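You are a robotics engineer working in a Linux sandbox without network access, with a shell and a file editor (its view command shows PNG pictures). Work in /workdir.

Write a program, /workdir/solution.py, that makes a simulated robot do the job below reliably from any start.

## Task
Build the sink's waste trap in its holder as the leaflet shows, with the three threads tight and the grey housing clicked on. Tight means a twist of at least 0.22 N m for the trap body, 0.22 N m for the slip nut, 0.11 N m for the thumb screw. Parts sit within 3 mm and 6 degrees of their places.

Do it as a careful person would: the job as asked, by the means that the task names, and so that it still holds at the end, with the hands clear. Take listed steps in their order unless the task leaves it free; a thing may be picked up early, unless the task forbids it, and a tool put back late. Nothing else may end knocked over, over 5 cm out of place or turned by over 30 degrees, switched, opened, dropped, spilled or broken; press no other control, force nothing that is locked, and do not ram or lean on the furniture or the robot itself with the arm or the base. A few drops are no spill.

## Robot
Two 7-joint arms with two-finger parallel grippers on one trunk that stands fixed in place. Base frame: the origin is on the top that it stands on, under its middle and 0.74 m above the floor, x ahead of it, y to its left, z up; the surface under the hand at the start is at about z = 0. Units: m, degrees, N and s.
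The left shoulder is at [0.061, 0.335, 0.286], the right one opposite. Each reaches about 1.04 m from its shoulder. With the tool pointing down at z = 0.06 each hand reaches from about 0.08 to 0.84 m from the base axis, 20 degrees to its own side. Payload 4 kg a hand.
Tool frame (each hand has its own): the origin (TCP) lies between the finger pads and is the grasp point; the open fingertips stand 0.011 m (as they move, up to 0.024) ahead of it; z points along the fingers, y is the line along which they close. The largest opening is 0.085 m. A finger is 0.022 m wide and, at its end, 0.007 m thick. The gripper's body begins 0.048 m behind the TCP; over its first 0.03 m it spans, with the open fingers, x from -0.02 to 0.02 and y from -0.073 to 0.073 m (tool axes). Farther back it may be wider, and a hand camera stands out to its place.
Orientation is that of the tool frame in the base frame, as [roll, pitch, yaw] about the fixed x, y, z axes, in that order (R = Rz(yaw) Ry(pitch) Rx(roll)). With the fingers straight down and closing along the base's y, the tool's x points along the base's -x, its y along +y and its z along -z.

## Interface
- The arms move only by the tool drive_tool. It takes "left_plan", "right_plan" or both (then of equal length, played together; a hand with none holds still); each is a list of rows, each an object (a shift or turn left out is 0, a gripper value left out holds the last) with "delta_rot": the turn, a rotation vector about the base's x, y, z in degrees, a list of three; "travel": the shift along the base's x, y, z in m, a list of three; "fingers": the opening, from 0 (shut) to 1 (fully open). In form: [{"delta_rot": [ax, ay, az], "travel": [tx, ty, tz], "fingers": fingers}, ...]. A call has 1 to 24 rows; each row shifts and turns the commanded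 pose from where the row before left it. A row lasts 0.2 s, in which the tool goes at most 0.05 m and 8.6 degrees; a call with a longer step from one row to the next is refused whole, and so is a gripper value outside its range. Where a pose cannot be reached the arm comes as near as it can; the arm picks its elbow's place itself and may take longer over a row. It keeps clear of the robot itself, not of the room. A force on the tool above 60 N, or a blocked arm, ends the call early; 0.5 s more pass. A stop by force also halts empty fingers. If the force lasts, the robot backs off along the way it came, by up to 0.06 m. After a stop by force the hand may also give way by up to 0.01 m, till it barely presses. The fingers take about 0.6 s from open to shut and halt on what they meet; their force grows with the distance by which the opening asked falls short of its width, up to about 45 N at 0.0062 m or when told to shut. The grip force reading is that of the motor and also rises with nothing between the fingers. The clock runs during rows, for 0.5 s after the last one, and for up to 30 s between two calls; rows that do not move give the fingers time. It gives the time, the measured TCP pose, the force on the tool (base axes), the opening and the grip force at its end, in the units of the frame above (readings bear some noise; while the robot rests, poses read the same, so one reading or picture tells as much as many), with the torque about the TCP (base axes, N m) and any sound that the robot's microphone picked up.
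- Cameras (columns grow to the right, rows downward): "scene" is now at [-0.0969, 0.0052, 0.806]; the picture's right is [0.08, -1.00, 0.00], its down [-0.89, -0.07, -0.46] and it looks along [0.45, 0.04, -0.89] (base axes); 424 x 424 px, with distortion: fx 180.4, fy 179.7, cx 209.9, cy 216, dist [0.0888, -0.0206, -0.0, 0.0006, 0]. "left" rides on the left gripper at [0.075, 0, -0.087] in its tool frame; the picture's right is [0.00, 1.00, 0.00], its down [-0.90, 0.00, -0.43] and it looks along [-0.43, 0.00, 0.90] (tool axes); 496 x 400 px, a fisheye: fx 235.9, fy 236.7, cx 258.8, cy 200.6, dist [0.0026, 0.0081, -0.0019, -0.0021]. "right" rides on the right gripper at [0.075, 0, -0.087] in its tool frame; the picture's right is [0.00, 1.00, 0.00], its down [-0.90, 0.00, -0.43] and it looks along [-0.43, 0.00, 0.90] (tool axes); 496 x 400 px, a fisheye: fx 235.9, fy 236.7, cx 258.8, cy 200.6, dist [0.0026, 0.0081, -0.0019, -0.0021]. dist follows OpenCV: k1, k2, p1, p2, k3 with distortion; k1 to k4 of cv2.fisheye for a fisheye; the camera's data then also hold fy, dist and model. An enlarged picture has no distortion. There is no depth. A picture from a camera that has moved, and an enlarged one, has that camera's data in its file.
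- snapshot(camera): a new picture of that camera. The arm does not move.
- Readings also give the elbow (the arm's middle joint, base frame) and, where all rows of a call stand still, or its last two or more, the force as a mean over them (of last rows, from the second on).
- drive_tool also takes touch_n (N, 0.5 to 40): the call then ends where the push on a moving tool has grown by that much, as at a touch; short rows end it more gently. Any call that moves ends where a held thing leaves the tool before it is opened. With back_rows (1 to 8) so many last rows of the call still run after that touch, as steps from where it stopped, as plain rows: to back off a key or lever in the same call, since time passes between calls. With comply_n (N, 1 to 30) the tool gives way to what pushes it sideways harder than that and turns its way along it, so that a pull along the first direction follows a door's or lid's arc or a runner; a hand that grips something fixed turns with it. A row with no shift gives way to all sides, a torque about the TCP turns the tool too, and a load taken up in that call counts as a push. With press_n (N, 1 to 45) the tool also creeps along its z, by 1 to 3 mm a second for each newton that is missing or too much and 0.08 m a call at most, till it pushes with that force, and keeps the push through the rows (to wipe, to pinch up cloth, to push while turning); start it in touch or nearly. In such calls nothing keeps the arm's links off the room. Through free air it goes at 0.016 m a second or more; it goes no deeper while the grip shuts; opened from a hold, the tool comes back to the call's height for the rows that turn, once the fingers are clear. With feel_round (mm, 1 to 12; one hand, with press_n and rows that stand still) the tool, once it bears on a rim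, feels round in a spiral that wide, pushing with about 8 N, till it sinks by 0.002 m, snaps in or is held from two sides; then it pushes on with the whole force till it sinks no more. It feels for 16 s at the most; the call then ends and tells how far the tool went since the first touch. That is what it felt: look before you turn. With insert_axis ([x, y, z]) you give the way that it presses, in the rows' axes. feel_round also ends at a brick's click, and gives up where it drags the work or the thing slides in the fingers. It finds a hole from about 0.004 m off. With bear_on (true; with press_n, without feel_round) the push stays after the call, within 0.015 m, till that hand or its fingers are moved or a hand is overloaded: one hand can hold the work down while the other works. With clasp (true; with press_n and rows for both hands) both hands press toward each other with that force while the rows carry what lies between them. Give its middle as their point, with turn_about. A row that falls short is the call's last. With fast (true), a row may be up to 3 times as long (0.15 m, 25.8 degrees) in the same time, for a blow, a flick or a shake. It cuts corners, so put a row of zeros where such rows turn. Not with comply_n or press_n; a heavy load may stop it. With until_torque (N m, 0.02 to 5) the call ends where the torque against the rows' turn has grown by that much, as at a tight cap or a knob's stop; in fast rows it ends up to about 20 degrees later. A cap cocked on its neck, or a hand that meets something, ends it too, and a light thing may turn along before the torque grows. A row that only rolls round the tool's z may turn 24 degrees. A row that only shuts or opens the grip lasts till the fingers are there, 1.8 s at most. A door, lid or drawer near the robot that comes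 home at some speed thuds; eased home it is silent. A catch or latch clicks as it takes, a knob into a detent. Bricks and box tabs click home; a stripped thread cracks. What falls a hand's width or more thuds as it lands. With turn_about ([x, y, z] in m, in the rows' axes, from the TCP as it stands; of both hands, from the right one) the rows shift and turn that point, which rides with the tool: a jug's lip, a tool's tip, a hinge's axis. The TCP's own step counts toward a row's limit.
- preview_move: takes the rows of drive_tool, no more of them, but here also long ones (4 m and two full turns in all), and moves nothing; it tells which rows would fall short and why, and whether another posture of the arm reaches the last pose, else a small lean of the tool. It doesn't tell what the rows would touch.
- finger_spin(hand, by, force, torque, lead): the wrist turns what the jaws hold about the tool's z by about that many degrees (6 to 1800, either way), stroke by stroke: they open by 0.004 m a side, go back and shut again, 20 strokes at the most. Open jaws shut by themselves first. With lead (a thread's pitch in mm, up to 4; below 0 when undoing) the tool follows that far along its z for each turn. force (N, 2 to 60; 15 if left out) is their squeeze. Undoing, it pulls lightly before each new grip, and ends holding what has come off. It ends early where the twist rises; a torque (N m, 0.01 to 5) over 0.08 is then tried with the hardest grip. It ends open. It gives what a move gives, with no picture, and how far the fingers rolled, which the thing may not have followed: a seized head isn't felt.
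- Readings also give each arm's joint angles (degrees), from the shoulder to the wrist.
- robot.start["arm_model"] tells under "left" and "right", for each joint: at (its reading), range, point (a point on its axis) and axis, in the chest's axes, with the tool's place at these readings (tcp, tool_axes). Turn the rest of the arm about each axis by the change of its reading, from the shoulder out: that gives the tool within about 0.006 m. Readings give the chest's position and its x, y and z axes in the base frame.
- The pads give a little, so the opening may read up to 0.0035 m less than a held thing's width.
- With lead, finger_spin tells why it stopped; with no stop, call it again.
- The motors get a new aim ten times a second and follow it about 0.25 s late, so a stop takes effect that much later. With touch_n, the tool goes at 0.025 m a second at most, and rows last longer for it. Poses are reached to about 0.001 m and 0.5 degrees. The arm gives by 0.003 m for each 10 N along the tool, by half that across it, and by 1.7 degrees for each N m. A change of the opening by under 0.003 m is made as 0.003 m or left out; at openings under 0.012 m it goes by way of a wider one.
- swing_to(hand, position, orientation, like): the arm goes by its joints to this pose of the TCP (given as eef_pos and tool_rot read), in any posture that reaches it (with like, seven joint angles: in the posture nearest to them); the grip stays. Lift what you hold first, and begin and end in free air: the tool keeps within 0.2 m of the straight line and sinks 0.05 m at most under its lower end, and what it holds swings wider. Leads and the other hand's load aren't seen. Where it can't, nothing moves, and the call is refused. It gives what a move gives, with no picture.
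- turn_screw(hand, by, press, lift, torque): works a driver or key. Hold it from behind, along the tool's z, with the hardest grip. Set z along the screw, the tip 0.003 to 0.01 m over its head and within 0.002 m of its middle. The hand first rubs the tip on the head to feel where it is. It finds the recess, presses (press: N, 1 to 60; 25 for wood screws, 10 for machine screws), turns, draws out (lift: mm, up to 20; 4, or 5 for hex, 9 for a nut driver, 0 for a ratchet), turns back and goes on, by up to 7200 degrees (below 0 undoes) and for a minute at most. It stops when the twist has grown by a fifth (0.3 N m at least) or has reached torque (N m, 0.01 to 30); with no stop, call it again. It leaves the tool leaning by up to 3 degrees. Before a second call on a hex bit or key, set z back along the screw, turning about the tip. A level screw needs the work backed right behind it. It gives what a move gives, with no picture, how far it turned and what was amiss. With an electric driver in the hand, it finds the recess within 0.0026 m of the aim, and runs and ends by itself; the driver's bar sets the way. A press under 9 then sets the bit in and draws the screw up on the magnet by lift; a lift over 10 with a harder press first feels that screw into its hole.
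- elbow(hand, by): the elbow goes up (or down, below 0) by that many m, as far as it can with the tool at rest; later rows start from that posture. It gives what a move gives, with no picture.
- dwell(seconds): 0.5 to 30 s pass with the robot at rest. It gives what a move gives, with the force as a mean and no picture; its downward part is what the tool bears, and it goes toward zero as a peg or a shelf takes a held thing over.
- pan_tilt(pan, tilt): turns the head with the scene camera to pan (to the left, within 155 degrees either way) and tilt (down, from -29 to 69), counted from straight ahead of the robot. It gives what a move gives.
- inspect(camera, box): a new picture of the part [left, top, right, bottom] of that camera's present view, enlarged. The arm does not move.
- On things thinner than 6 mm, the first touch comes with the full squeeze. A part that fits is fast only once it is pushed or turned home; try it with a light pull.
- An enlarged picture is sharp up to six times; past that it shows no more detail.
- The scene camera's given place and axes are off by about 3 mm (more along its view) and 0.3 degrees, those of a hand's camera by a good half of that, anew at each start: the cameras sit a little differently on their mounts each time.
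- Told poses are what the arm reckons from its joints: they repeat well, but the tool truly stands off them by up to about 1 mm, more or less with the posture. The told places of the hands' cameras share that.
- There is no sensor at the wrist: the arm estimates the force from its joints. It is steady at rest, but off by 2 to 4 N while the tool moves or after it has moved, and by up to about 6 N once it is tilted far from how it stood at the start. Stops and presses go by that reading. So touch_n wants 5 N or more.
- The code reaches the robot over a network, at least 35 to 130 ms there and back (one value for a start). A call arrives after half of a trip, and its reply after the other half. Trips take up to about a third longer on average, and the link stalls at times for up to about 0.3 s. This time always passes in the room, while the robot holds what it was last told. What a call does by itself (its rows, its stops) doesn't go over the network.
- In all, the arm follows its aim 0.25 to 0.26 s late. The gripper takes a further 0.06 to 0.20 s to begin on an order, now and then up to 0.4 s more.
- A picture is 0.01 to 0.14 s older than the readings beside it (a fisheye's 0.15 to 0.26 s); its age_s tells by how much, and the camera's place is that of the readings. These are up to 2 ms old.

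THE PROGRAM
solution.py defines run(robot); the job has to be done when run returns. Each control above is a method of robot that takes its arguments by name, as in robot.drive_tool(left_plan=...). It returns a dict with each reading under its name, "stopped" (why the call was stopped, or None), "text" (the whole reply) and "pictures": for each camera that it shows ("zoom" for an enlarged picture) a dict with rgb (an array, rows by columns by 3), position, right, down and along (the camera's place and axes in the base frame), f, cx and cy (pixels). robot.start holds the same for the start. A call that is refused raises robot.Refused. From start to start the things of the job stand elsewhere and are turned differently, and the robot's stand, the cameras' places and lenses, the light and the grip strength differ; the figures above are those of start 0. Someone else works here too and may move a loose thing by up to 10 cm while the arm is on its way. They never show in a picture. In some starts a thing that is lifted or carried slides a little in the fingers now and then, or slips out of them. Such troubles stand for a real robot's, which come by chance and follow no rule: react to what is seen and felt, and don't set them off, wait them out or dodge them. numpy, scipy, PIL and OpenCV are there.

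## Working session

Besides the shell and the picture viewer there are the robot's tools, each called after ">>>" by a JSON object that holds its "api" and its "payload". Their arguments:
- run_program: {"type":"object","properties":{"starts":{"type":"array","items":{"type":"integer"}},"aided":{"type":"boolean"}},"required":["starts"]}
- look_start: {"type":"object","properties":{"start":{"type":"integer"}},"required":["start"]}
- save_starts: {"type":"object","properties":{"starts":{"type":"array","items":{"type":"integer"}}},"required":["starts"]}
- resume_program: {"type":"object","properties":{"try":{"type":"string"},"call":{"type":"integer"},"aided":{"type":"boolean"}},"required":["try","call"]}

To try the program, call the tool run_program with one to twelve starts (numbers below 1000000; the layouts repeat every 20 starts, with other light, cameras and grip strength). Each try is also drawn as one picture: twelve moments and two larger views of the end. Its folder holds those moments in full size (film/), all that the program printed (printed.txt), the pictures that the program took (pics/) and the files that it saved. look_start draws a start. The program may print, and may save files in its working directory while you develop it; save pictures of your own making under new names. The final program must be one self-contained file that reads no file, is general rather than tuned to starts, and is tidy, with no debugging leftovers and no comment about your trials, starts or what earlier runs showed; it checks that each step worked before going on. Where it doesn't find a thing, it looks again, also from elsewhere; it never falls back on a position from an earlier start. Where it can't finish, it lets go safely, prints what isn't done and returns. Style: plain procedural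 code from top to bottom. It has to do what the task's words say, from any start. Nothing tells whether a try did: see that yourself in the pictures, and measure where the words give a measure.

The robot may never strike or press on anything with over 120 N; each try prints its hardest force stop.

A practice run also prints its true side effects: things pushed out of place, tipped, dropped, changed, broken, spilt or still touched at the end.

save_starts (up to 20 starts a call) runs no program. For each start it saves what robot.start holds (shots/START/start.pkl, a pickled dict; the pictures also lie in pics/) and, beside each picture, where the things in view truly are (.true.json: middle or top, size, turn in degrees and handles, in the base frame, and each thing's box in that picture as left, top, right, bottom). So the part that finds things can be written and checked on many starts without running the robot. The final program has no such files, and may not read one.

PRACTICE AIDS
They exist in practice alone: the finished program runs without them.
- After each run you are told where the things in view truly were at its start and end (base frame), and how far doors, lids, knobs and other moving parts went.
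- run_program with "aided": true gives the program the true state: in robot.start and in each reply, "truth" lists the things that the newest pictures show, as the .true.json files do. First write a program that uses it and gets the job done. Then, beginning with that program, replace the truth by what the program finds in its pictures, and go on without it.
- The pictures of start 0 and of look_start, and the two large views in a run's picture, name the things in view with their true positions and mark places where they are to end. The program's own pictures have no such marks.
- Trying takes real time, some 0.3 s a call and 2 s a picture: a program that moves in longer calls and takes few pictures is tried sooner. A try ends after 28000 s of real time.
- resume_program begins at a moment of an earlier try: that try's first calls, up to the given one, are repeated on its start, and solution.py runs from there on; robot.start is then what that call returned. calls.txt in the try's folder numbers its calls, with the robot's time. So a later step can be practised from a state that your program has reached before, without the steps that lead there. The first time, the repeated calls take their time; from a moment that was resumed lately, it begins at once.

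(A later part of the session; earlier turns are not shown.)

View /workdir/runs/002_start1/pics/000_scene.png

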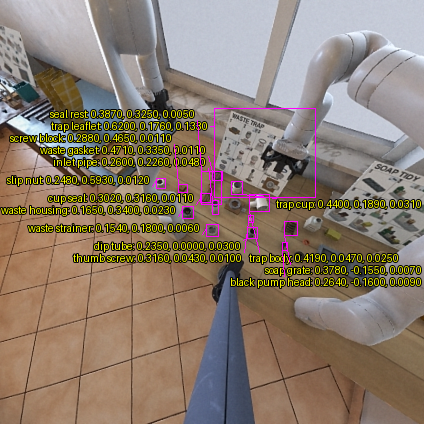

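```bash
cd /workdir; cat > tab.py <<'E'
import json,pickle,numpy as np
names={}
for s in range(20):
    th={}
    for c in ['scene','left','right']:
        for t in json.load(open(f'shots/{s}/pics/000_{c}.true.json'))['things']: th[t['name']]=t
    st=pickle.load(open(f'shots/{s}/start.pkl','rb'))
    print(s,st['left_eef_pos'],st['right_eef_pos'],st['head pan, tilt'],st['chest position'], st['pictures']['scene']['rgb'].shape, st['pictures']['scene']['f'],st['pictures']['left']['rgb'].shape,st['pictures']['left']['f'])
    for n,t in th.items(): names.setdefault(n,[]).append((s,t))
for n,l in names.items():
    print(n)
    for s,t in l: print('  ',s,t['centre'],t['size'],t['yaw'],t['tilt'],{k:v for k,v in t.items() if k not in('name','centre','size','yaw','tilt','box','foot_top_z')})
E
python3 tab.py
```

```text
0 [0.4432, 0.1234, 0.2499] [0.4965, -0.2212, 0.2462] [4.7, 62.9] [0.0, 0.0002, 0.2857] (424, 424, 3) 180.4 (400, 496, 3) 235.9
1 [0.4257, 0.6201, 0.2641] [0.3746, 0.0358, 0.3226] [31.3, 64.6] [0.0002, -0.0001, 0.2859] (424, 424, 3) 164.1 (400, 496, 3) 235.9
2 [0.4847, 0.3117, 0.2547] [0.4314, -0.1601, 0.2752] [-3.0, 57.5] [-0.0001, -0.0, 0.2857] (424, 424, 3) 183.2 (400, 496, 3) 235.9
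3 [0.4032, 0.222, 0.3016] [0.4333, -0.1533, 0.2839] [7.4, 62.5] [-0.0, 0.0, 0.286] (424, 424, 3) 199.5 (400, 496, 3) 235.9
4 [0.5154, 0.1726, 0.2565] [0.4849, -0.2444, 0.2798] [3.4, 63.4] [-0.0, -0.0001, 0.2858] (424, 424, 3) 182.7 (400, 496, 3) 235.9
5 [0.4647, 0.4919, 0.2892] [0.3734, 0.0472, 0.3142] [33.4, 68.8] [0.0002, 0.0001, 0.2859] (424, 424, 3) 190.3 (400, 496, 3) 235.9
6 [0.403, 0.2216, 0.3446] [0.4287, -0.1668, 0.2839] [6.2, 59.1] [-0.0, -0.0001, 0.2857] (424, 424, 3) 154.9 (400, 496, 3) 235.9
7 [0.3871, 0.493, 0.3032] [0.3753, 0.03, 0.3241] [21.6, 58.1] [0.0001, -0.0, 0.2857] (424, 424, 3) 184.7 (400, 496, 3) 235.9
8 [0.427, 0.1713, 0.3482] [0.4213, -0.185, 0.3467] [-0.1, 65.1] [-0.0001, -0.0001, 0.2856] (424, 424, 3) 204.3 (400, 496, 3) 235.9
9 [0.5072, 0.1948, 0.2533] [0.5, -0.2133, 0.2853] [7.9, 52.7] [0.0001, 0.0001, 0.286] (424, 424, 3) 162.8 (400, 496, 3) 235.9
10 [0.4354, 0.1484, 0.3014] [0.4878, -0.2395, 0.2986] [3.3, 65.5] [0.0001, -0.0, 0.2857] (424, 424, 3) 191.2 (400, 496, 3) 235.9
11 [0.5856, 0.41, 0.2463] [0.4493, -0.097, 0.2519] [3.5, 62.9] [0.0, -0.0, 0.2857] (424, 424, 3) 189.2 (400, 496, 3) 235.9
12 [0.4318, 0.6163, 0.2904] [0.3691, 0.0733, 0.3516] [18.1, 62.7] [-0.0, -0.0, 0.2858] (424, 424, 3) 179.8 (400, 496, 3) 235.9
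13 [0.4189, 0.1894, 0.3401] [0.4287, -0.1672, 0.271] [8.1, 55.2] [0.0001, 0.0001, 0.286] (424, 424, 3) 207.1 (400, 496, 3) 235.9
14 [0.3968, 0.233, 0.2897] [0.4515, -0.0871, 0.2488] [-1.4, 67.7] [-0.0001, -0.0, 0.2856] (424, 424, 3) 200.5 (400, 496, 3) 235.9
15 [0.4233, 0.1796, 0.3476] [0.4293, -0.1646, 0.299] [6.4, 62.7] [-0.0002, 0.0001, 0.2859] (424, 424, 3) 165.5 (400, 496, 3) 235.9
16 [0.4514, 0.0869, 0.3142] [0.4418, -0.3169, 0.2715] [4.2, 68.8] [0.0, 0.0, 0.2858] (424, 424, 3) 154.4 (400, 496, 3) 235.9
17 [0.4489, 0.101, 0.2995] [0.4568, -0.2947, 0.2893] [-8.7, 55.9] [0.0, 0.0001, 0.2857] (424, 424, 3) 183.5 (400, 496, 3) 235.9
18 [0.4331, 0.6154, 0.3] [0.3756, 0.0157, 0.2576] [24.4, 68.8] [-0.0, -0.0001, 0.2858] (424, 424, 3) 202.2 (400, 496, 3) 235.9
19 [0.4406, 0.1322, 0.2491] [0.4253, -0.1761, 0.3327] [-8.3, 58.2] [-0.0001, 0.0002, 0.2858] (424, 424, 3) 178.4 (400, 496, 3) 235.9
trap cup
   0 [0.138, -0.062, 0.031] [0.056, 0.056, 0.062] -163.0 0 {}
   1 [0.44, 0.189, 0.031] [0.056, 0.056, 0.062] -163.0 0 {}
   2 [0.188, -0.227, 0.031] [0.056, 0.056, 0.062] -132.0 0 {}
   3 [0.237, -0.078, 0.031] [0.056, 0.056, 0.062] 62.0 0 {}
   4 [0.075, -0.167, 0.031] [0.056, 0.056, 0.062] 141.0 0 {}
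   5 [0.19, -0.104, 0.031] [0.056, 0.056, 0.062] -75.0 0 {}
   6 [0.384, -0.265, 0.031] [0.056, 0.056, 0.062] 75.0 0 {}
   7 [0.244, 0.009, 0.031] [0.056, 0.056, 0.062] 47.0 0 {}
   8 [0.388, -0.333, 0.031] [0.056, 0.056, 0.062] -18.0 0 {}
   9 [0.366, -0.213, 0.031] [0.056, 0.056, 0.062] 77.0 0 {}
   10 [0.187, -0.285, 0.031] [0.056, 0.056, 0.062] -53.0 0 {}
   11 [0.347, -0.194, 0.031] [0.056, 0.056, 0.062] -60.0 0 {}
   12 [0.098, -0.016, 0.031] [0.056, 0.056, 0.062] 39.0 0 {}
   13 [0.255, -0.2, 0.031] [0.056, 0.056, 0.062] -12.0 0 {}
   14 [0.297, -0.119, 0.031] [0.056, 0.056, 0.062] -131.0 0 {}
   15 [0.176, 0.105, 0.031] [0.056, 0.056, 0.062] -19.0 0 {}
   16 [0.161, -0.209, 0.031] [0.056, 0.056, 0.062] 56.0 0 {}
   17 [0.232, -0.178, 0.031] [0.056, 0.056, 0.062] 161.0 0 {}
   18 [0.181, -0.114, 0.031] [0.056, 0.056, 0.062] 37.0 0 {}
   19 [0.26, -0.251, 0.031] [0.056, 0.056, 0.062] 107.0 0 {}
cup seal
   0 [0.265, 0.089, 0.011] [0.056, 0.056, 0.004] -92.0 0 {}
   1 [0.302, 0.316, 0.011] [0.056, 0.056, 0.004] -83.0 0 {}
   2 [0.19, 0.081, 0.011] [0.056, 0.056, 0.004] -87.0 0 {}
   3 [0.225, 0.107, 0.011] [0.056, 0.056, 0.004] -90.0 0 {}
   4 [0.24, 0.031, 0.011] [0.056, 0.056, 0.004] -89.0 0 {}
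   5 [0.181, 0.244, 0.011] [0.056, 0.056, 0.004] -93.0 0 {}
   6 [0.246, 0.157, 0.011] [0.056, 0.056, 0.004] -106.0 0 {}
   7 [0.29, 0.271, 0.011] [0.056, 0.056, 0.004] -101.0 0 {}
   8 [0.26, -0.022, 0.011] [0.056, 0.056, 0.004] -96.0 0 {}
   9 [0.217, 0.101, 0.011] [0.056, 0.056, 0.004] -83.0 0 {}
   10 [0.163, 0.065, 0.011] [0.056, 0.056, 0.004] -88.0 0 {}
   11 [0.268, 0.083, 0.011] [0.056, 0.056, 0.004] -75.0 0 {}
   12 [0.281, 0.237, 0.011] [0.056, 0.056, 0.004] -96.0 0 {}
   13 [0.273, 0.098, 0.011] [0.056, 0.056, 0.004] -83.0 0 {}
   14 [0.265, 0.048, 0.011] [0.056, 0.056, 0.004] -84.0 0 {}
   15 [0.301, 0.094, 0.011] [0.056, 0.056, 0.004] -76.0 0 {}
   16 [0.243, -0.027, 0.011] [0.056, 0.056, 0.004] -86.0 0 {}
   17 [0.278, -0.015, 0.011] [0.056, 0.056, 0.004] -90.0 0 {}
   18 [0.18, 0.264, 0.011] [0.056, 0.056, 0.004] -94.0 0 {}
   19 [0.214, 0.002, 0.011] [0.056, 0.056, 0.004] -94.0 0 {}
dip tube
   0 [0.24, -0.087, 0.03] [0.048, 0.048, 0.06] 105.0 0 {}
   1 [0.235, 0.0, 0.03] [0.048, 0.048, 0.06] 36.0 0 {}
   2 [0.232, -0.087, 0.03] [0.048, 0.048, 0.06] 144.0 0 {}
   3 [0.222, -0.235, 0.03] [0.048, 0.048, 0.06] -8.0 0 {}
   4 [0.22, -0.198, 0.03] [0.048, 0.048, 0.06] 54.0 0 {}
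   5 [0.045, 0.107, 0.03] [0.048, 0.048, 0.06] -121.0 0 {}
   6 [0.453, 0.024, 0.03] [0.048, 0.048, 0.06] -72.0 0 {}
   7 [0.475, 0.157, 0.03] [0.048, 0.048, 0.06] 108.0 0 {}
   8 [0.182, 0.019, 0.03] [0.048, 0.048, 0.06] 5.0 0 {}
   9 [0.459, -0.24, 0.03] [0.048, 0.048, 0.06] 144.0 0 {}
   10 [0.448, -0.054, 0.03] [0.048, 0.048, 0.06] -62.0 0 {}
   11 [0.118, 0.0, 0.03] [0.048, 0.048, 0.06] 35.0 0 {}
   12 [0.236, 0.031, 0.03] [0.048, 0.048, 0.06] -9.0 0 {}
   13 [0.342, -0.261, 0.03] [0.048, 0.048, 0.06] 4.0 0 {}
   14 [0.191, -0.272, 0.03] [0.048, 0.048, 0.06] 127.0 0 {}
   15 [0.418, -0.135, 0.03] [0.048, 0.048, 0.06] -159.0 0 {}
   16 [0.263, -0.312, 0.03] [0.048, 0.048, 0.06] -175.0 0 {}
   17 [0.454, -0.158, 0.03] [0.048, 0.048, 0.06] 89.0 0 {}
   18 [0.269, -0.122, 0.03] [0.048, 0.048, 0.06] -92.0 0 {}
   19 [0.251, -0.12, 0.03] [0.048, 0.048, 0.06] -18.0 0 {}
inlet pipe
   0 [0.341, 0.14, 0.048] [0.031, 0.031, 0.096] -9.0 0 {}
   1 [0.26, 0.226, 0.048] [0.031, 0.031, 0.096] -1.0 0 {}
   2 [0.294, 0.009, 0.048] [0.031, 0.031, 0.096] 30.0 0 {}
   3 [0.119, 0.221, 0.048] [0.031, 0.031, 0.096] -156.0 0 {}
   4 [0.254, 0.102, 0.048] [0.031, 0.031, 0.096] 1.0 0 {}
   5 [0.051, 0.453, 0.048] [0.031, 0.031, 0.096] 153.0 0 {}
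   6 [0.168, 0.057, 0.048] [0.031, 0.031, 0.096] 155.0 0 {}
   7 [0.229, 0.097, 0.048] [0.031, 0.031, 0.096] 114.0 0 {}
   8 [0.41, -0.108, 0.048] [0.031, 0.031, 0.096] -109.0 0 {}
   9 [0.283, 0.358, 0.048] [0.031, 0.031, 0.096] 35.0 0 {}
   10 [0.241, 0.152, 0.048] [0.031, 0.031, 0.096] -127.0 0 {}
   11 [0.254, 0.009, 0.048] [0.031, 0.031, 0.096] 143.0 0 {}
   12 [0.45, 0.303, 0.048] [0.031, 0.031, 0.096] 161.0 0 {}
   13 [0.466, 0.256, 0.048] [0.031, 0.031, 0.096] 33.0 0 {}
   14 [0.43, -0.022, 0.048] [0.031, 0.031, 0.096] -20.0 0 {}
   15 [0.471, 0.225, 0.048] [0.031, 0.031, 0.096] -109.0 0 {}
   16 [0.358, 0.107, 0.048] [0.031, 0.031, 0.096] -133.0 0 {}
   17 [0.469, -0.101, 0.048] [0.031, 0.031, 0.096] 180.0 0 {}
   18 [0.213, 0.36, 0.048] [0.031, 0.031, 0.096] -105.0 0 {}
   19 [0.434, -0.128, 0.048] [0.031, 0.031, 0.096] 99.0 0 {}
pipe washer
   0 [0.35, 0.086, 0.012] [0.039, 0.039, 0.006] -92.0 0 {}
   1 [0.387, 0.325, 0.012] [0.039, 0.039, 0.006] -83.0 0 {}
   2 [0.275, 0.085, 0.012] [0.039, 0.039, 0.006] -87.0 0 {}
   3 [0.31, 0.107, 0.012] [0.039, 0.039, 0.006] -90.0 0 {}
   4 [0.325, 0.033, 0.012] [0.039, 0.039, 0.006] -89.0 0 {}
   5 [0.266, 0.239, 0.012] [0.039, 0.039, 0.006] -93.0 0 {}
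   6 [0.328, 0.134, 0.012] [0.039, 0.039, 0.006] -106.0 0 {}
   7 [0.373, 0.254, 0.012] [0.039, 0.039, 0.006] -101.0 0 {}
   8 [0.345, -0.031, 0.012] [0.039, 0.039, 0.006] -96.0 0 {}
   9 [0.301, 0.111, 0.012] [0.039, 0.039, 0.006] -83.0 0 {}
   10 [0.248, 0.068, 0.012] [0.039, 0.039, 0.006] -88.0 0 {}
   11 [0.35, 0.105, 0.012] [0.039, 0.039, 0.006] -75.0 0 {}
   12 [0.366, 0.228, 0.012] [0.039, 0.039, 0.006] -96.0 0 {}
   13 [0.358, 0.108, 0.012] [0.039, 0.039, 0.006] -83.0 0 {}
   14 [0.349, 0.057, 0.012] [0.039, 0.039, 0.006] -84.0 0 {}
   15 [0.384, 0.114, 0.012] [0.039, 0.039, 0.006] -76.0 0 {}
   16 [0.328, -0.022, 0.012] [0.039, 0.039, 0.006] -86.0 0 {}
   17 [0.363, -0.015, 0.012] [0.039, 0.039, 0.006] -90.0 0 {}
   18 [0.265, 0.258, 0.012] [0.039, 0.039, 0.006] -94.0 0 {}
   19 [0.299, -0.004, 0.012] [0.039, 0.039, 0.006] -94.0 0 {}
waste gasket
   0 [0.435, 0.083, 0.011] [0.057, 0.057, 0.004] -92.0 0 {}
   1 [0.471, 0.335, 0.011] [0.057, 0.057, 0.004] -83.0 0 {}
   2 [0.36, 0.089, 0.011] [0.057, 0.057, 0.004] -87.0 0 {}
   3 [0.395, 0.108, 0.011] [0.057, 0.057, 0.004] -90.0 0 {}
   4 [0.41, 0.034, 0.011] [0.057, 0.057, 0.004] -89.0 0 {}
   5 [0.351, 0.235, 0.011] [0.057, 0.057, 0.004] -93.0 0 {}
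   6 [0.41, 0.111, 0.011] [0.057, 0.057, 0.004] -106.0 0 {}
   7 [0.457, 0.237, 0.011] [0.057, 0.057, 0.004] -101.0 0 {}
   8 [0.429, -0.04, 0.011] [0.057, 0.057, 0.004] -96.0 0 {}
   9 [0.385, 0.122, 0.011] [0.057, 0.057, 0.004] -83.0 0 {}
   10 [0.333, 0.072, 0.011] [0.057, 0.057, 0.004] -88.0 0 {}
   11 [0.432, 0.127, 0.011] [0.057, 0.057, 0.004] -75.0 0 {}
   12 [0.45, 0.218, 0.011] [0.057, 0.057, 0.004] -96.0 0 {}
   13 [0.442, 0.118, 0.011] [0.057, 0.057, 0.004] -83.0 0 {}
   14 [0.434, 0.065, 0.011] [0.057, 0.057, 0.004] -84.0 0 {}
   15 [0.466, 0.134, 0.011] [0.057, 0.057, 0.004] -76.0 0 {}
   16 [0.413, -0.016, 0.011] [0.057, 0.057, 0.004] -86.0 0 {}
   17 [0.448, -0.015, 0.011] [0.057, 0.057, 0.004] -90.0 0 {}
   18 [0.35, 0.253, 0.011] [0.057, 0.057, 0.004] -94.0 0 {}
   19 [0.384, -0.01, 0.011] [0.057, 0.057, 0.004] -94.0 0 {}
waste strainer
   0 [0.439, -0.132, 0.006] [0.058, 0.058, 0.012] 93.0 0 {}
   1 [0.154, 0.18, 0.006] [0.058, 0.058, 0.012] -53.0 0 {}
   2 [0.447, 0.244, 0.006] [0.058, 0.058, 0.012] 4.0 0 {}
   3 [0.195, 0.321, 0.006] [0.058, 0.058, 0.012] -61.0 0 {}
   4 [0.007, 0.117, 0.006] [0.058, 0.058, 0.012] -80.0 0 {}
   5 [0.124, 0.037, 0.006] [0.058, 0.058, 0.012] -92.0 0 {}
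   6 [0.083, 0.122, 0.006] [0.058, 0.058, 0.012] 8.0 0 {}
   7 [0.158, 0.426, 0.006] [0.058, 0.058, 0.012] 103.0 0 {}
   8 [0.196, 0.253, 0.006] [0.058, 0.058, 0.012] 95.0 0 {}
   9 [0.219, -0.075, 0.006] [0.058, 0.058, 0.012] -167.0 0 {}
   10 [0.193, -0.155, 0.006] [0.058, 0.058, 0.012] -20.0 0 {}
   11 [0.166, 0.191, 0.006] [0.058, 0.058, 0.012] 87.0 0 {}
   12 [0.41, 0.508, 0.006] [0.058, 0.058, 0.012] 164.0 0 {}
   13 [0.185, 0.021, 0.006] [0.058, 0.058, 0.012] 0.0 0 {}
   14 [0.144, 0.141, 0.006] [0.058, 0.058, 0.012] 94.0 0 {}
   15 [0.243, -0.01, 0.006] [0.058, 0.058, 0.012] -3.0 0 {}
   16 [0.411, 0.256, 0.006] [0.058, 0.058, 0.012] -52.0 0 {}
   17 [0.142, 0.013, 0.006] [0.058, 0.058, 0.012] -177.0 0 {}
   18 [0.272, 0.429, 0.006] [0.058, 0.058, 0.012] -166.0 0 {}
   19 [0.484, 0.219, 0.006] [0.058, 0.058, 0.012] -21.0 0 {}
trap body
   0 [0.347, -0.256, 0.025] [0.089, 0.056, 0.082] -86.0 90 {}
   1 [0.419, 0.047, 0.025] [0.089, 0.056, 0.082] 127.0 90 {}
   2 [0.34, -0.188, 0.025] [0.089, 0.056, 0.082] 154.0 90 {}
   3 [0.349, -0.217, 0.025] [0.089, 0.056, 0.082] -106.0 90 {}
   4 [0.39, -0.095, 0.026] [0.089, 0.056, 0.082] 158.0 90 {}
   5 [0.333, -0.029, 0.025] [0.089, 0.056, 0.082] 112.0 90 {}
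   6 [0.285, -0.033, 0.028] [0.089, 0.056, 0.082] 35.0 90 {}
   7 [0.415, -0.035, 0.025] [0.089, 0.056, 0.082] 66.0 90 {}
   8 [0.439, -0.218, 0.025] [0.089, 0.056, 0.082] -76.0 90 {}
   9 [0.425, -0.063, 0.028] [0.089, 0.056, 0.082] -147.0 90 {}
   10 [0.361, -0.203, 0.025] [0.089, 0.056, 0.082] 89.0 90 {}
   11 [0.448, -0.052, 0.025] [0.089, 0.056, 0.082] -156.0 90 {}
   12 [0.352, -0.074, 0.025] [0.089, 0.056, 0.082] 27.0 90 {}
   13 [0.482, -0.011, 0.025] [0.089, 0.056, 0.082] -84.0 90 {}
   14 [0.421, -0.177, 0.025] [0.089, 0.056, 0.082] 80.0 90 {}
   15 [0.26, -0.204, 0.025] [0.089, 0.056, 0.082] 31.0 90 {}
   16 [0.41, -0.349, 0.025] [0.089, 0.056, 0.082] -105.0 90 {}
   17 [0.454, -0.333, 0.025] [0.089, 0.056, 0.082] 32.0 90 {}
   18 [0.147, 0.02, 0.025] [0.089, 0.056, 0.082] -24.0 90 {}
   19 [0.34, -0.369, 0.025] [0.089, 0.056, 0.082] -170.0 90 {}
slip nut
   0 [0.173, 0.11, 0.012] [0.049, 0.049, 0.024] 148.0 0 {}
   1 [0.248, 0.593, 0.012] [0.049, 0.049, 0.024] -29.0 0 {}
   2 [0.454, -0.047, 0.012] [0.049, 0.049, 0.024] 138.0 0 {}
   3 [0.597, 0.273, 0.012] [0.049, 0.049, 0.024] -34.0 0 {}
   4 [0.156, -0.035, 0.012] [0.049, 0.049, 0.024] -4.0 0 {}
   5 [0.132, 0.133, 0.012] [0.049, 0.049, 0.024] 114.0 0 {}
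   6 [0.184, -0.156, 0.012] [0.049, 0.049, 0.024] 72.0 0 {}
   7 [0.383, 0.392, 0.012] [0.049, 0.049, 0.024] -174.0 0 {}
   8 [0.357, 0.056, 0.012] [0.049, 0.049, 0.024] -80.0 0 {}
   9 [0.382, 0.278, 0.012] [0.049, 0.049, 0.024] 44.0 0 {}
   10 [0.415, 0.303, 0.012] [0.049, 0.049, 0.024] -33.0 0 {}
   11 [0.329, 0.196, 0.012] [0.049, 0.049, 0.024] -78.0 0 {}
   12 [0.194, 0.15, 0.012] [0.049, 0.049, 0.024] -84.0 0 {}
   13 [0.177, 0.323, 0.012] [0.049, 0.049, 0.024] 40.0 0 {}
   14 [0.384, 0.27, 0.012] [0.049, 0.049, 0.024] -42.0 0 {}
   15 [0.09, 0.091, 0.012] [0.049, 0.049, 0.024] -84.0 0 {}
   16 [0.239, -0.121, 0.012] [0.049, 0.049, 0.024] 5.0 0 {}
   17 [0.407, 0.066, 0.012] [0.049, 0.049, 0.024] 98.0 0 {}
   18 [0.019, 0.106, 0.012] [0.049, 0.049, 0.024] 170.0 0 {}
   19 [0.158, 0.098, 0.012] [0.049, 0.049, 0.024] -170.0 0 {}
waste housing
   0 [0.451, 0.243, 0.023] [0.057, 0.057, 0.046] -177.0 0 {}
   1 [0.165, 0.34, 0.023] [0.057, 0.057, 0.046] -47.0 0 {}
   2 [0.106, 0.205, 0.023] [0.057, 0.057, 0.046] -27.0 0 {}
   3 [0.404, 0.262, 0.023] [0.057, 0.057, 0.046] -142.0 0 {}
   4 [0.398, 0.258, 0.023] [0.057, 0.057, 0.046] -28.0 0 {}
   5 [0.209, 0.319, 0.023] [0.057, 0.057, 0.046] 89.0 0 {}
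   6 [0.397, 0.275, 0.023] [0.057, 0.057, 0.046] 12.0 0 {}
   7 [0.178, 0.294, 0.023] [0.057, 0.057, 0.046] 179.0 0 {}
   8 [0.388, 0.219, 0.023] [0.057, 0.057, 0.046] -114.0 0 {}
   9 [0.141, 0.256, 0.023] [0.057, 0.057, 0.046] -70.0 0 {}
   10 [0.19, -0.06, 0.023] [0.057, 0.057, 0.046] 169.0 0 {}
   11 [0.473, 0.352, 0.023] [0.057, 0.057, 0.046] 33.0 0 {}
   12 [0.274, 0.111, 0.023] [0.057, 0.057, 0.046] 21.0 0 {}
   13 [0.383, 0.271, 0.023] [0.057, 0.057, 0.046] -66.0 0 {}
   14 [0.499, 0.245, 0.023] [0.057, 0.057, 0.046] -17.0 0 {}
   15 [0.456, 0.375, 0.023] [0.057, 0.057, 0.046] 78.0 0 {}
   16 [0.129, 0.156, 0.023] [0.057, 0.057, 0.046] 8.0 0 {}
   17 [0.457, 0.212, 0.023] [0.057, 0.057, 0.046] -11.0 0 {}
   18 [0.027, 0.465, 0.023] [0.057, 0.057, 0.046] 170.0 0 {}
   19 [0.305, 0.094, 0.023] [0.057, 0.057, 0.046] 167.0 0 {}
thumb screw
   0 [0.226, 0.011, 0.01] [0.02, 0.02, 0.041] -39.0 90 {}
   1 [0.316, 0.043, 0.01] [0.02, 0.02, 0.041] 48.0 90 {}
   2 [0.348, 0.325, 0.01] [0.02, 0.02, 0.041] 74.0 90 {}
   3 [0.386, 0.023, 0.01] [0.02, 0.02, 0.041] -122.0 90 {}
   4 [0.37, 0.156, 0.01] [0.02, 0.02, 0.041] 129.0 90 {}
   5 [0.091, 0.248, 0.01] [0.02, 0.02, 0.041] 132.0 90 {}
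   6 [0.264, 0.331, 0.01] [0.02, 0.02, 0.041] -156.0 90 {}
   7 [0.2, 0.152, 0.01] [0.02, 0.02, 0.041] 7.0 90 {}
   8 [0.072, 0.068, 0.01] [0.02, 0.02, 0.041] 0.0 90 {}
   9 [0.256, 0.027, 0.01] [0.02, 0.02, 0.041] 102.0 90 {}
   10 [0.43, 0.214, 0.01] [0.02, 0.02, 0.041] -146.0 90 {}
   11 [0.212, 0.267, 0.01] [0.02, 0.02, 0.041] -73.0 90 {}
   12 [0.33, 0.307, 0.01] [0.02, 0.02, 0.041] 93.0 90 {}
   13 [0.275, 0.009, 0.01] [0.02, 0.02, 0.041] -38.0 90 {}
   14 [0.203, 0.289, 0.01] [0.02, 0.02, 0.041] -17.0 90 {}
   15 [0.442, 0.037, 0.01] [0.02, 0.02, 0.041] -132.0 90 {}
   16 [0.307, 0.041, 0.01] [0.02, 0.02, 0.041] 107.0 90 {}
   17 [0.364, 0.165, 0.01] [0.02, 0.02, 0.041] -166.0 90 {}
   18 [0.24, 0.188, 0.01] [0.02, 0.02, 0.041] -97.0 90 {}
   19 [0.453, 0.086, 0.01] [0.02, 0.02, 0.041] -7.0 90 {}
trap leaflet
   0 [0.614, 0.012, 0.133] [0.42, 0.193, 0.265] -88.0 0 {}
   1 [0.62, 0.176, 0.133] [0.42, 0.193, 0.265] -91.0 0 {}
   2 [0.622, 0.01, 0.133] [0.42, 0.193, 0.265] -90.0 0 {}
   3 [0.595, 0.004, 0.133] [0.42, 0.193, 0.265] -90.0 0 {}
   4 [0.573, -0.015, 0.133] [0.42, 0.193, 0.265] -89.0 0 {}
   5 [0.511, 0.108, 0.133] [0.42, 0.193, 0.265] -88.0 0 {}
   6 [0.613, 0.054, 0.133] [0.42, 0.193, 0.265] -89.0 0 {}
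   7 [0.622, 0.21, 0.133] [0.42, 0.193, 0.265] -90.0 0 {}
   8 [0.617, -0.127, 0.133] [0.42, 0.193, 0.265] -90.0 0 {}
   9 [0.619, 0.024, 0.133] [0.42, 0.193, 0.265] -90.0 0 {}
   10 [0.604, 0.001, 0.133] [0.42, 0.193, 0.265] -89.0 0 {}
   11 [0.624, 0.019, 0.133] [0.42, 0.193, 0.265] -90.0 0 {}
   12 [0.608, 0.163, 0.133] [0.42, 0.193, 0.265] -89.0 0 {}
   13 [0.622, 0.01, 0.133] [0.42, 0.193, 0.265] -90.0 0 {}
   14 [0.608, -0.027, 0.133] [0.42, 0.193, 0.265] -91.0 0 {}
   15 [0.623, 0.008, 0.133] [0.42, 0.193, 0.265] -91.0 0 {}
   16 [0.625, -0.011, 0.133] [0.42, 0.193, 0.265] -90.0 0 {}
   17 [0.622, -0.09, 0.133] [0.42, 0.193, 0.265] -90.0 0 {}
   18 [0.514, 0.082, 0.133] [0.42, 0.193, 0.265] -90.0 0 {}
   19 [0.622, -0.09, 0.133] [0.42, 0.193, 0.265] -90.0 0 {}
seal rest
   0 [0.35, 0.086, 0.005] [0.022, 0.235, 0.009] -92.0 0 {}
   1 [0.387, 0.325, 0.005] [0.022, 0.235, 0.009] -83.0 0 {}
   3 [0.31, 0.107, 0.005] [0.022, 0.235, 0.009] -90.0 0 {}
   4 [0.325, 0.033, 0.005] [0.022, 0.235, 0.009] -89.0 0 {}
   5 [0.266, 0.239, 0.005] [0.022, 0.235, 0.009] -93.0 0 {}
   6 [0.328, 0.134, 0.005] [0.022, 0.235, 0.009] -106.0 0 {}
   7 [0.373, 0.254, 0.005] [0.022, 0.235, 0.009] -101.0 0 {}
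   8 [0.345, -0.031, 0.005] [0.022, 0.235, 0.009] -96.0 0 {}
   9 [0.301, 0.111, 0.005] [0.022, 0.235, 0.009] -83.0 0 {}
   10 [0.248, 0.068, 0.005] [0.022, 0.235, 0.009] -88.0 0 {}
   11 [0.35, 0.105, 0.005] [0.022, 0.235, 0.009] -75.0 0 {}
   12 [0.366, 0.228, 0.005] [0.022, 0.235, 0.009] -96.0 0 {}
   13 [0.358, 0.108, 0.005] [0.022, 0.235, 0.009] -83.0 0 {}
   14 [0.349, 0.057, 0.005] [0.022, 0.235, 0.009] -84.0 0 {}
   15 [0.384, 0.114, 0.005] [0.022, 0.235, 0.009] -76.0 0 {}
   16 [0.328, -0.022, 0.005] [0.022, 0.235, 0.009] -86.0 0 {}
   17 [0.363, -0.015, 0.005] [0.022, 0.235, 0.009] -90.0 0 {}
   18 [0.265, 0.258, 0.005] [0.022, 0.235, 0.009] -94.0 0 {}
   19 [0.299, -0.004, 0.005] [0.022, 0.235, 0.009] -94.0 0 {}
soap grate
   0 [0.378, -0.355, 0.007] [0.042, 0.064, 0.014] -86.0 0 {}
   1 [0.378, -0.155, 0.007] [0.042, 0.064, 0.014] -86.0 0 {}
   2 [0.378, -0.355, 0.007] [0.042, 0.064, 0.014] -86.0 0 {}
   3 [0.378, -0.355, 0.007] [0.042, 0.064, 0.014] -86.0 0 {}
   4 [0.328, -0.405, 0.007] [0.042, 0.064, 0.014] -86.0 0 {}
   5 [0.278, -0.205, 0.007] [0.042, 0.064, 0.014] -86.0 0 {}
   6 [0.378, -0.355, 0.007] [0.042, 0.064, 0.014] -86.0 0 {}
   7 [0.378, -0.155, 0.007] [0.042, 0.064, 0.014] -86.0 0 {}
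   8 [0.378, -0.455, 0.007] [0.042, 0.064, 0.014] -86.0 0 {}
   9 [0.378, -0.355, 0.007] [0.042, 0.064, 0.014] -86.0 0 {}
   10 [0.378, -0.355, 0.007] [0.042, 0.064, 0.014] -86.0 0 {}
   11 [0.378, -0.355, 0.007] [0.042, 0.064, 0.014] -86.0 0 {}
   12 [0.378, -0.205, 0.007] [0.042, 0.064, 0.014] -86.0 0 {}
   13 [0.378, -0.355, 0.007] [0.042, 0.064, 0.014] -86.0 0 {}
   14 [0.378, -0.355, 0.007] [0.042, 0.064, 0.014] -86.0 0 {}
   15 [0.378, -0.355, 0.007] [0.042, 0.064, 0.014] -86.0 0 {}
   16 [0.378, -0.455, 0.007] [0.042, 0.064, 0.014] -86.0 0 {}
   17 [0.378, -0.455, 0.007] [0.042, 0.064, 0.014] -86.0 0 {}
   18 [0.278, -0.205, 0.007] [0.042, 0.064, 0.014] -86.0 0 {}
   19 [0.378, -0.455, 0.007] [0.042, 0.064, 0.014] -86.0 0 {}
short flask
   0 [0.438, -0.435, 0.04] [0.052, 0.052, 0.08] -90.0 0 {}
   2 [0.438, -0.435, 0.04] [0.052, 0.052, 0.08] -90.0 0 {}
   3 [0.438, -0.435, 0.04] [0.052, 0.052, 0.08] -90.0 0 {}
   4 [0.388, -0.485, 0.04] [0.052, 0.052, 0.08] -90.0 0 {}
   5 [0.338, -0.285, 0.04] [0.052, 0.052, 0.08] -90.0 0 {}
   6 [0.438, -0.435, 0.04] [0.052, 0.052, 0.08] -90.0 0 {}
   9 [0.438, -0.435, 0.04] [0.052, 0.052, 0.08] -90.0 0 {}
   10 [0.438, -0.435, 0.04] [0.052, 0.052, 0.08] -90.0 0 {}
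   11 [0.438, -0.435, 0.04] [0.052, 0.052, 0.08] -90.0 0 {}
   13 [0.438, -0.435, 0.04] [0.052, 0.052, 0.08] -90.0 0 {}
   15 [0.438, -0.435, 0.04] [0.052, 0.052, 0.08] -90.0 0 {}
   16 [0.438, -0.535, 0.04] [0.052, 0.052, 0.08] -90.0 0 {}
   17 [0.438, -0.535, 0.04] [0.052, 0.052, 0.08] -90.0 0 {}
   18 [0.338, -0.285, 0.04] [0.052, 0.052, 0.08] -90.0 0 {}
screw block
   0 [0.288, 0.265, 0.011] [0.036, 0.036, 0.022] -90.0 0 {}
   1 [0.288, 0.465, 0.011] [0.036, 0.036, 0.022] -90.0 0 {}
   2 [0.288, 0.265, 0.011] [0.036, 0.036, 0.022] -90.0 0 {}
   3 [0.288, 0.265, 0.011] [0.036, 0.036, 0.022] -90.0 0 {}
   4 [0.238, 0.215, 0.011] [0.036, 0.036, 0.022] -90.0 0 {}
   5 [0.188, 0.415, 0.011] [0.036, 0.036, 0.022] -90.0 0 {}
   6 [0.288, 0.265, 0.011] [0.036, 0.036, 0.022] -90.0 0 {}
   7 [0.288, 0.465, 0.011] [0.036, 0.036, 0.022] -90.0 0 {}
   8 [0.288, 0.165, 0.011] [0.036, 0.036, 0.022] -90.0 0 {}
   9 [0.288, 0.265, 0.011] [0.036, 0.036, 0.022] -90.0 0 {}
   10 [0.288, 0.265, 0.011] [0.036, 0.036, 0.022] -90.0 0 {}
   12 [0.288, 0.415, 0.011] [0.036, 0.036, 0.022] -90.0 0 {}
   14 [0.288, 0.265, 0.011] [0.036, 0.036, 0.022] -90.0 0 {}
   15 [0.288, 0.265, 0.011] [0.036, 0.036, 0.022] -90.0 0 {}
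   17 [0.288, 0.165, 0.011] [0.036, 0.036, 0.022] -90.0 0 {}
   19 [0.288, 0.165, 0.011] [0.036, 0.036, 0.022] -90.0 0 {}
black pump head
   1 [0.264, -0.16, 0.009] [0.022, 0.049, 0.018] -90.0 0 {}
   2 [0.265, -0.36, 0.009] [0.022, 0.049, 0.018] -90.0 0 {}
   7 [0.264, -0.16, 0.009] [0.022, 0.049, 0.018] -90.0 0 {}
   11 [0.265, -0.36, 0.009] [0.022, 0.049, 0.018] -90.0 0 {}
   13 [0.264, -0.36, 0.009] [0.022, 0.049, 0.018] -90.0 0 {}
   14 [0.265, -0.36, 0.009] [0.022, 0.049, 0.018] -90.0 0 {}
   16 [0.265, -0.46, 0.009] [0.022, 0.049, 0.018] -90.0 0 {}
   18 [0.164, -0.21, 0.009] [0.022, 0.049, 0.018] -90.0 0 {}
bamboo tray
   12 [0.308, 0.9, 0.018] [0.226, 0.3, 0.036] -90.0 0 {}
```

```bash
mkdir -p /workdir/dev; cd /workdir; cat > dev/lib0.py <<'E'
import numpy as np, cv2, json, pickle, time
from scipy.spatial.transform import Rotation as Rot
np.set_printoptions(precision=4,suppress=True,linewidth=160)
S={}
def Rof(rpy): return Rot.from_euler('xyz',rpy,degrees=True).as_matrix()
def Rv(v): return Rot.from_rotvec(np.array(v,float),degrees=True).as_matrix()
def down(yaw=0): return Rv([0,0,yaw])@np.diag([-1.,1,-1])
def init(robot):
    S['r']=robot; S['last']=robot.start
def pose(h):
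    r=S['last']; return np.array(r[h+'_eef_pos']),Rof(r[h+'_tool_rot'])
def call(name,**k):
    r=getattr(S['r'],name)(**k)
    if 'left_eef_pos' in r: S['last']=r
    return r
def brief(h,tag=''):
    r=S['last']
    print(tag,'t',r['t'],h[0],r[h+'_eef_pos'],r[h+'_tool_rot'],'F',r[h+'_wrist_force'],'M',r[h+'_moment'],'w',r[h+'_gripper_width'],r[h+'_gripper_force'],r['stopped'] or '')
def move(h,p=None,R=None,g=None,step=0.04,astep=8,**k):
    p0,R0=pose(h)
    p=p0 if p is None else np.array(p,float); R=R0 if R is None else R
    rv=Rot.from_matrix(R@R0.T).as_rotvec(degrees=True); d=p-p0
    n=int(max(1,np.ceil(np.linalg.norm(d)/step),np.ceil(np.linalg.norm(rv)/astep)))
    row={'travel':list(d/n),'delta_rot':list(rv/n)}
    if g is not None: row['fingers']=g
    while n>0:
        m=min(n,24); n-=m
        r=call('drive_tool',**{h+'_plan':[row]*m},**k)
        if r['stopped']: break
    return r
def grip(h,w): return call('drive_tool',**{h+'_plan':[{'fingers':min(1,w/0.085)}]})
def save(name,pic,rot=False):
    im=pic['rgb'][:,:,::-1]
    cv2.imwrite(name+'.png',np.ascontiguousarray(im[::-1,::-1] if rot else im))
    pickle.dump(pic,open(name+'.pkl','wb'))
def zoom(cam,box,name,rot=False):
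    r=call('inspect',camera=cam,box=[int(b) for b in box]); p=r['pictures']['zoom']; save(name,p,rot); return p
def snap(cam,name,rot=False):
    r=call('snapshot',camera=cam); p=r['pictures'][cam]; save(name,p,rot); return p
def project(pic,P):
    d=np.atleast_2d(P)-np.array(pic['position'])
    x,y,z=d@np.array(pic['right']),d@np.array(pic['down']),d@np.array(pic['along'])
    m=pic.get('model');k=pic.get('dist')
    if m=='fisheye':
        r=np.hypot(x,y)+1e-12; th=np.arctan2(r,z); t2=th*th
        s=th*(1+t2*(k[0]+t2*(k[1]+t2*(k[2]+t2*k[3]))))/r; u,v=x*s,y*s
    else:
        u,v=x/z,y/z
        if k is not None:
            r2=u*u+v*v; s=1+r2*(k[0]+r2*(k[1]+r2*k[4]))
            u,v=u*s+2*k[2]*u*v+k[3]*(r2+2*u*u),v*s+k[2]*(r2+2*v*v)+2*k[3]*u*v
    return np.stack([pic['cx']+pic['f']*u,pic['cy']+pic.get('fy',pic['f'])*v],-1)
E
cat > dev/e1.py <<'E'
def run(robot):
    init(robot)
    move('right',[0.4,-0.35,0.3])
    r=move('left',[0.42,0.012,0.36],Rv([0,-50,0])@down())
    print(r['text']); print(r.keys(), r['pictures'].keys())
    p=snap('left','leaf',True)
    c=np.array([0.6,0.012,0.133]); 
    for i,(yy) in enumerate([0.14,0.0,-0.14]):
        for j,(xx,zz) in enumerate([(0.615,0.2),(0.55,0.07)]):
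            u,v=project(p,[xx,0.012+yy,zz])[0]
            z=zoom('left',[u-60,v-55,u+60,v+55],f'leaf_{j}{i}',True)
    print({k:v for k,v in z.items() if k!='rgb'},z['rgb'].shape); print(S['last']['text'])
    r=call('inspect',camera='scene',box=[140,160,300,280]); print(r['text']); save('sc',r['pictures']['zoom']); print(r['pictures']['zoom']['rgb'].shape)
    r=call('inspect',camera='scene',box=[190,180,260,250]); print(r['text']); save('sc2',r['pictures']['zoom']); print(r['pictures']['zoom']['rgb'].shape)
E
cat dev/lib0.py dev/e1.py > solution.py
```

```text
(no output)
```

>>> {"api": "run_program", "payload": {"starts": [0], "aided": true}}

```text
start 0: the program ran to its end; ended at 4 s after 11 calls; force stops 0; side effects: none; picture: runs/003_start0/film.png
truly, at the start (base frame, m): trap cup middle [0.138, -0.062, 0.031], turned -163.0 degrees; cup seal middle [0.265, 0.089, 0.011], turned -92.0 degrees; dip tube middle [0.24, -0.087, 0.03], turned 105.0 degrees; inlet pipe middle [0.341, 0.14, 0.048], turned -9.0 degrees; pipe washer middle [0.35, 0.086, 0.012], turned -92.0 degrees; waste gasket middle [0.435, 0.083, 0.011], turned -92.0 degrees; waste strainer middle [0.439, -0.132, 0.006], turned 93.0 degrees; trap body middle [0.347, -0.256, 0.025], turned -86.0 degrees; slip nut middle [0.173, 0.11, 0.012], turned 148.0 degrees; waste housing middle [0.451, 0.243, 0.023], turned -177.0 degrees; thumb screw middle [0.226, 0.011, 0.01], turned -39.0 degrees; trap leaflet middle [0.614, 0.012, 0.133], turned -88.0 degrees; seal rest middle [0.35, 0.086, 0.005], turned -92.0 degrees; soap grate middle [0.378, -0.355, 0.007], turned -86.0 degrees; short flask middle [0.438, -0.435, 0.04], turned -90.0 degrees; screw block middle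 [0.288, 0.265, 0.011], turned -90.0 degrees
truly, at the end (base frame, m): trap cup middle [0.138, -0.062, 0.031], turned -163.0 degrees; cup seal middle [0.265, 0.089, 0.011], turned -92.0 degrees; dip tube middle [0.24, -0.087, 0.03], turned 105.0 degrees; inlet pipe middle [0.341, 0.14, 0.048], turned -9.0 degrees; pipe washer middle [0.35, 0.086, 0.012], turned -92.0 degrees; waste gasket middle [0.435, 0.083, 0.011], turned -92.0 degrees; waste strainer middle [0.439, -0.132, 0.006], turned 93.0 degrees; trap body middle [0.347, -0.256, 0.025], turned -86.0 degrees; slip nut middle [0.173, 0.11, 0.012], turned 148.0 degrees; waste housing middle [0.451, 0.243, 0.023], turned -177.0 degrees; thumb screw middle [0.226, 0.011, 0.01], turned -39.0 degrees; short flask middle [0.438, -0.435, 0.04], turned -90.0 degrees; soap grate middle [0.378, -0.355, 0.007], turned -86.0 degrees; neck seal middle [0.343, -0.445, 0.005], turned -90.0 degrees; black pump head middle [0.265, -0.36, 0.009], turned -90.0 degrees; black collar middle [0.258, -0.435, 0.013], turned -90.0 degrees
t: 3.7
left_eef_pos: [0.42, 0.0116, 0.3604]
left_tool_rot: [-179.8, 49.8, -179.6]
left_wrist_force: [-2.7, 0.4, -2.1]
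left_moment: [-0.18, -0.32, 0.05]
left_gripper_width: 0.0851
left_gripper_force: 0.0
left_joint angles: [42.0, 10.5, -31.2, 107.6, 62.5, 62.7, 77.0]
left_elbow: [0.1189, 0.2849, 0.7]
right_eef_pos: [0.3999, -0.3501, 0.2997]
right_tool_rot: [179.9, 0.2, 180.0]
right_wrist_force: [-1.3, -0.5, 0.6]
right_moment: [0.07, -0.02, 0.05]
right_gripper_width: 0.0851
right_gripper_force: 0.1
right_joint angles: [-52.4, 11.5, -57.5, 100.8, 10.0, 73.0, 172.4]
right_elbow: [0.101, -0.3972, 0.6989]
left joints allow a turn about the tool's z of: [100.0, -250.0]
chest position: [0.0, 0.0002, 0.2857]
chest axes: [[1.0, 0.0, 0.0], [0.0, 1.0, 0.0], [0.0, 0.0, 1.0]]
head pan, tilt: [4.7, 62.9]
dict_keys(['stopped', 'text', 't', 'left_eef_pos', 'left_tool_rot', 'left_wrist_force', 'left_moment', 'left_gripper_width', 'left_gripper_force', 'left_joint angles', 'left_elbow', 'right_eef_pos', 'right_tool_rot', 'right_wrist_force', 'right_moment', 'right_gripper_width', 'right_gripper_force', 'right_joint angles', 'right_elbow', "left joints allow a turn about the tool's z of", 'chest position', 'chest axes', 'head pan, tilt', 'truth', 'pictures']) dict_keys([])
{'position': array([0.3054, 0.011 , 0.3592]), 'right': array([-0.0037,  1.    , -0.0034]), 'down': array([0.2536, 0.0042, 0.9673]), 'along': array([ 0.9673,  0.0027, -0.2536]), 'f': 521.7, 'cx': 546.3, 'cy': 694.2, 'age_s': 0.201} (496, 496, 3)
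t: 3.7
left_eef_pos: [0.42, 0.0116, 0.3604]
left_tool_rot: [-179.8, 49.8, -179.6]
left_wrist_force: [-2.7, 0.4, -2.1]
left_moment: [-0.18, -0.32, 0.05]
left_gripper_width: 0.0851
left_gripper_force: 0.0
left_joint angles: [42.0, 10.5, -31.2, 107.6, 62.5, 62.7, 77.0]
left_elbow: [0.1189, 0.2849, 0.7]
right_eef_pos: [0.3999, -0.3501, 0.2997]
right_tool_rot: [179.9, 0.2, 180.0]
right_wrist_force: [-1.3, -0.5, 0.6]
right_moment: [0.07, -0.02, 0.05]
right_gripper_width: 0.0851
right_gripper_force: 0.1
right_joint angles: [-52.4, 11.5, -57.5, 100.8, 10.0, 73.0, 172.4]
right_elbow: [0.101, -0.3972, 0.6989]
left joints allow a turn about the tool's z of: [100.0, -250.0]
chest position: [0.0, 0.0002, 0.2857]
chest axes: [[1.0, 0.0, 0.0], [0.0, 1.0, 0.0], [0.0, 0.0, 1.0]]
head pan, tilt: [4.7, 62.9]
2.70 times; it has an f, cx and cy of its own
(424, 424, 3)
6.06 times; it has an f, cx and cy of its own
(424, 424, 3)
```

```bash
cd /workdir; ls runs/003_start0 runs/003_start0/*/; cd runs/003_start0; D=$(dirname $(find . -name leaf_00.png)); echo $D; python3 -c "
import cv2,numpy as np
D='$D'
im=np.vstack([np.hstack([cv2.resize(cv2.imread(f'{D}/leaf_{j}{i}.png'),(496,456)) for i in range(3)]) for j in range(2)])
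cv2.imwrite('/workdir/pics/leaf.png',im)"
```

```text
runs/003_start0:
calls.txt
film
film.png
leaf.pkl
leaf.png
leaf_00.pkl
leaf_00.png
leaf_01.pkl
leaf_01.png
leaf_02.pkl
leaf_02.png
leaf_10.pkl
leaf_10.png
leaf_11.pkl
leaf_11.png
leaf_12.pkl
leaf_12.png
pics
printed.txt
sc.pkl
sc.png
sc2.pkl
sc2.png
solution.py

runs/003_start0/film/:
00_0s.png
01_0s.png
02_0s.png
03_0s.png
04_0s.png
05_0s.png
06_4s.png
07_4s.png
08_4s.png
09_4s.png
10_4s.png
11_4s.png

runs/003_start0/pics/:
000_left.json
000_left.png
000_right.json
000_right.png
000_scene.json
000_scene.png
003_left.json
003_left.png
004_zoom.json
004_zoom.png
005_zoom.json
005_zoom.png
006_zoom.json
006_zoom.png
007_zoom.json
007_zoom.png
008_zoom.json
008_zoom.png
009_zoom.json
009_zoom.png
010_zoom.json
010_zoom.png
011_zoom.json
011_zoom.png
.
```

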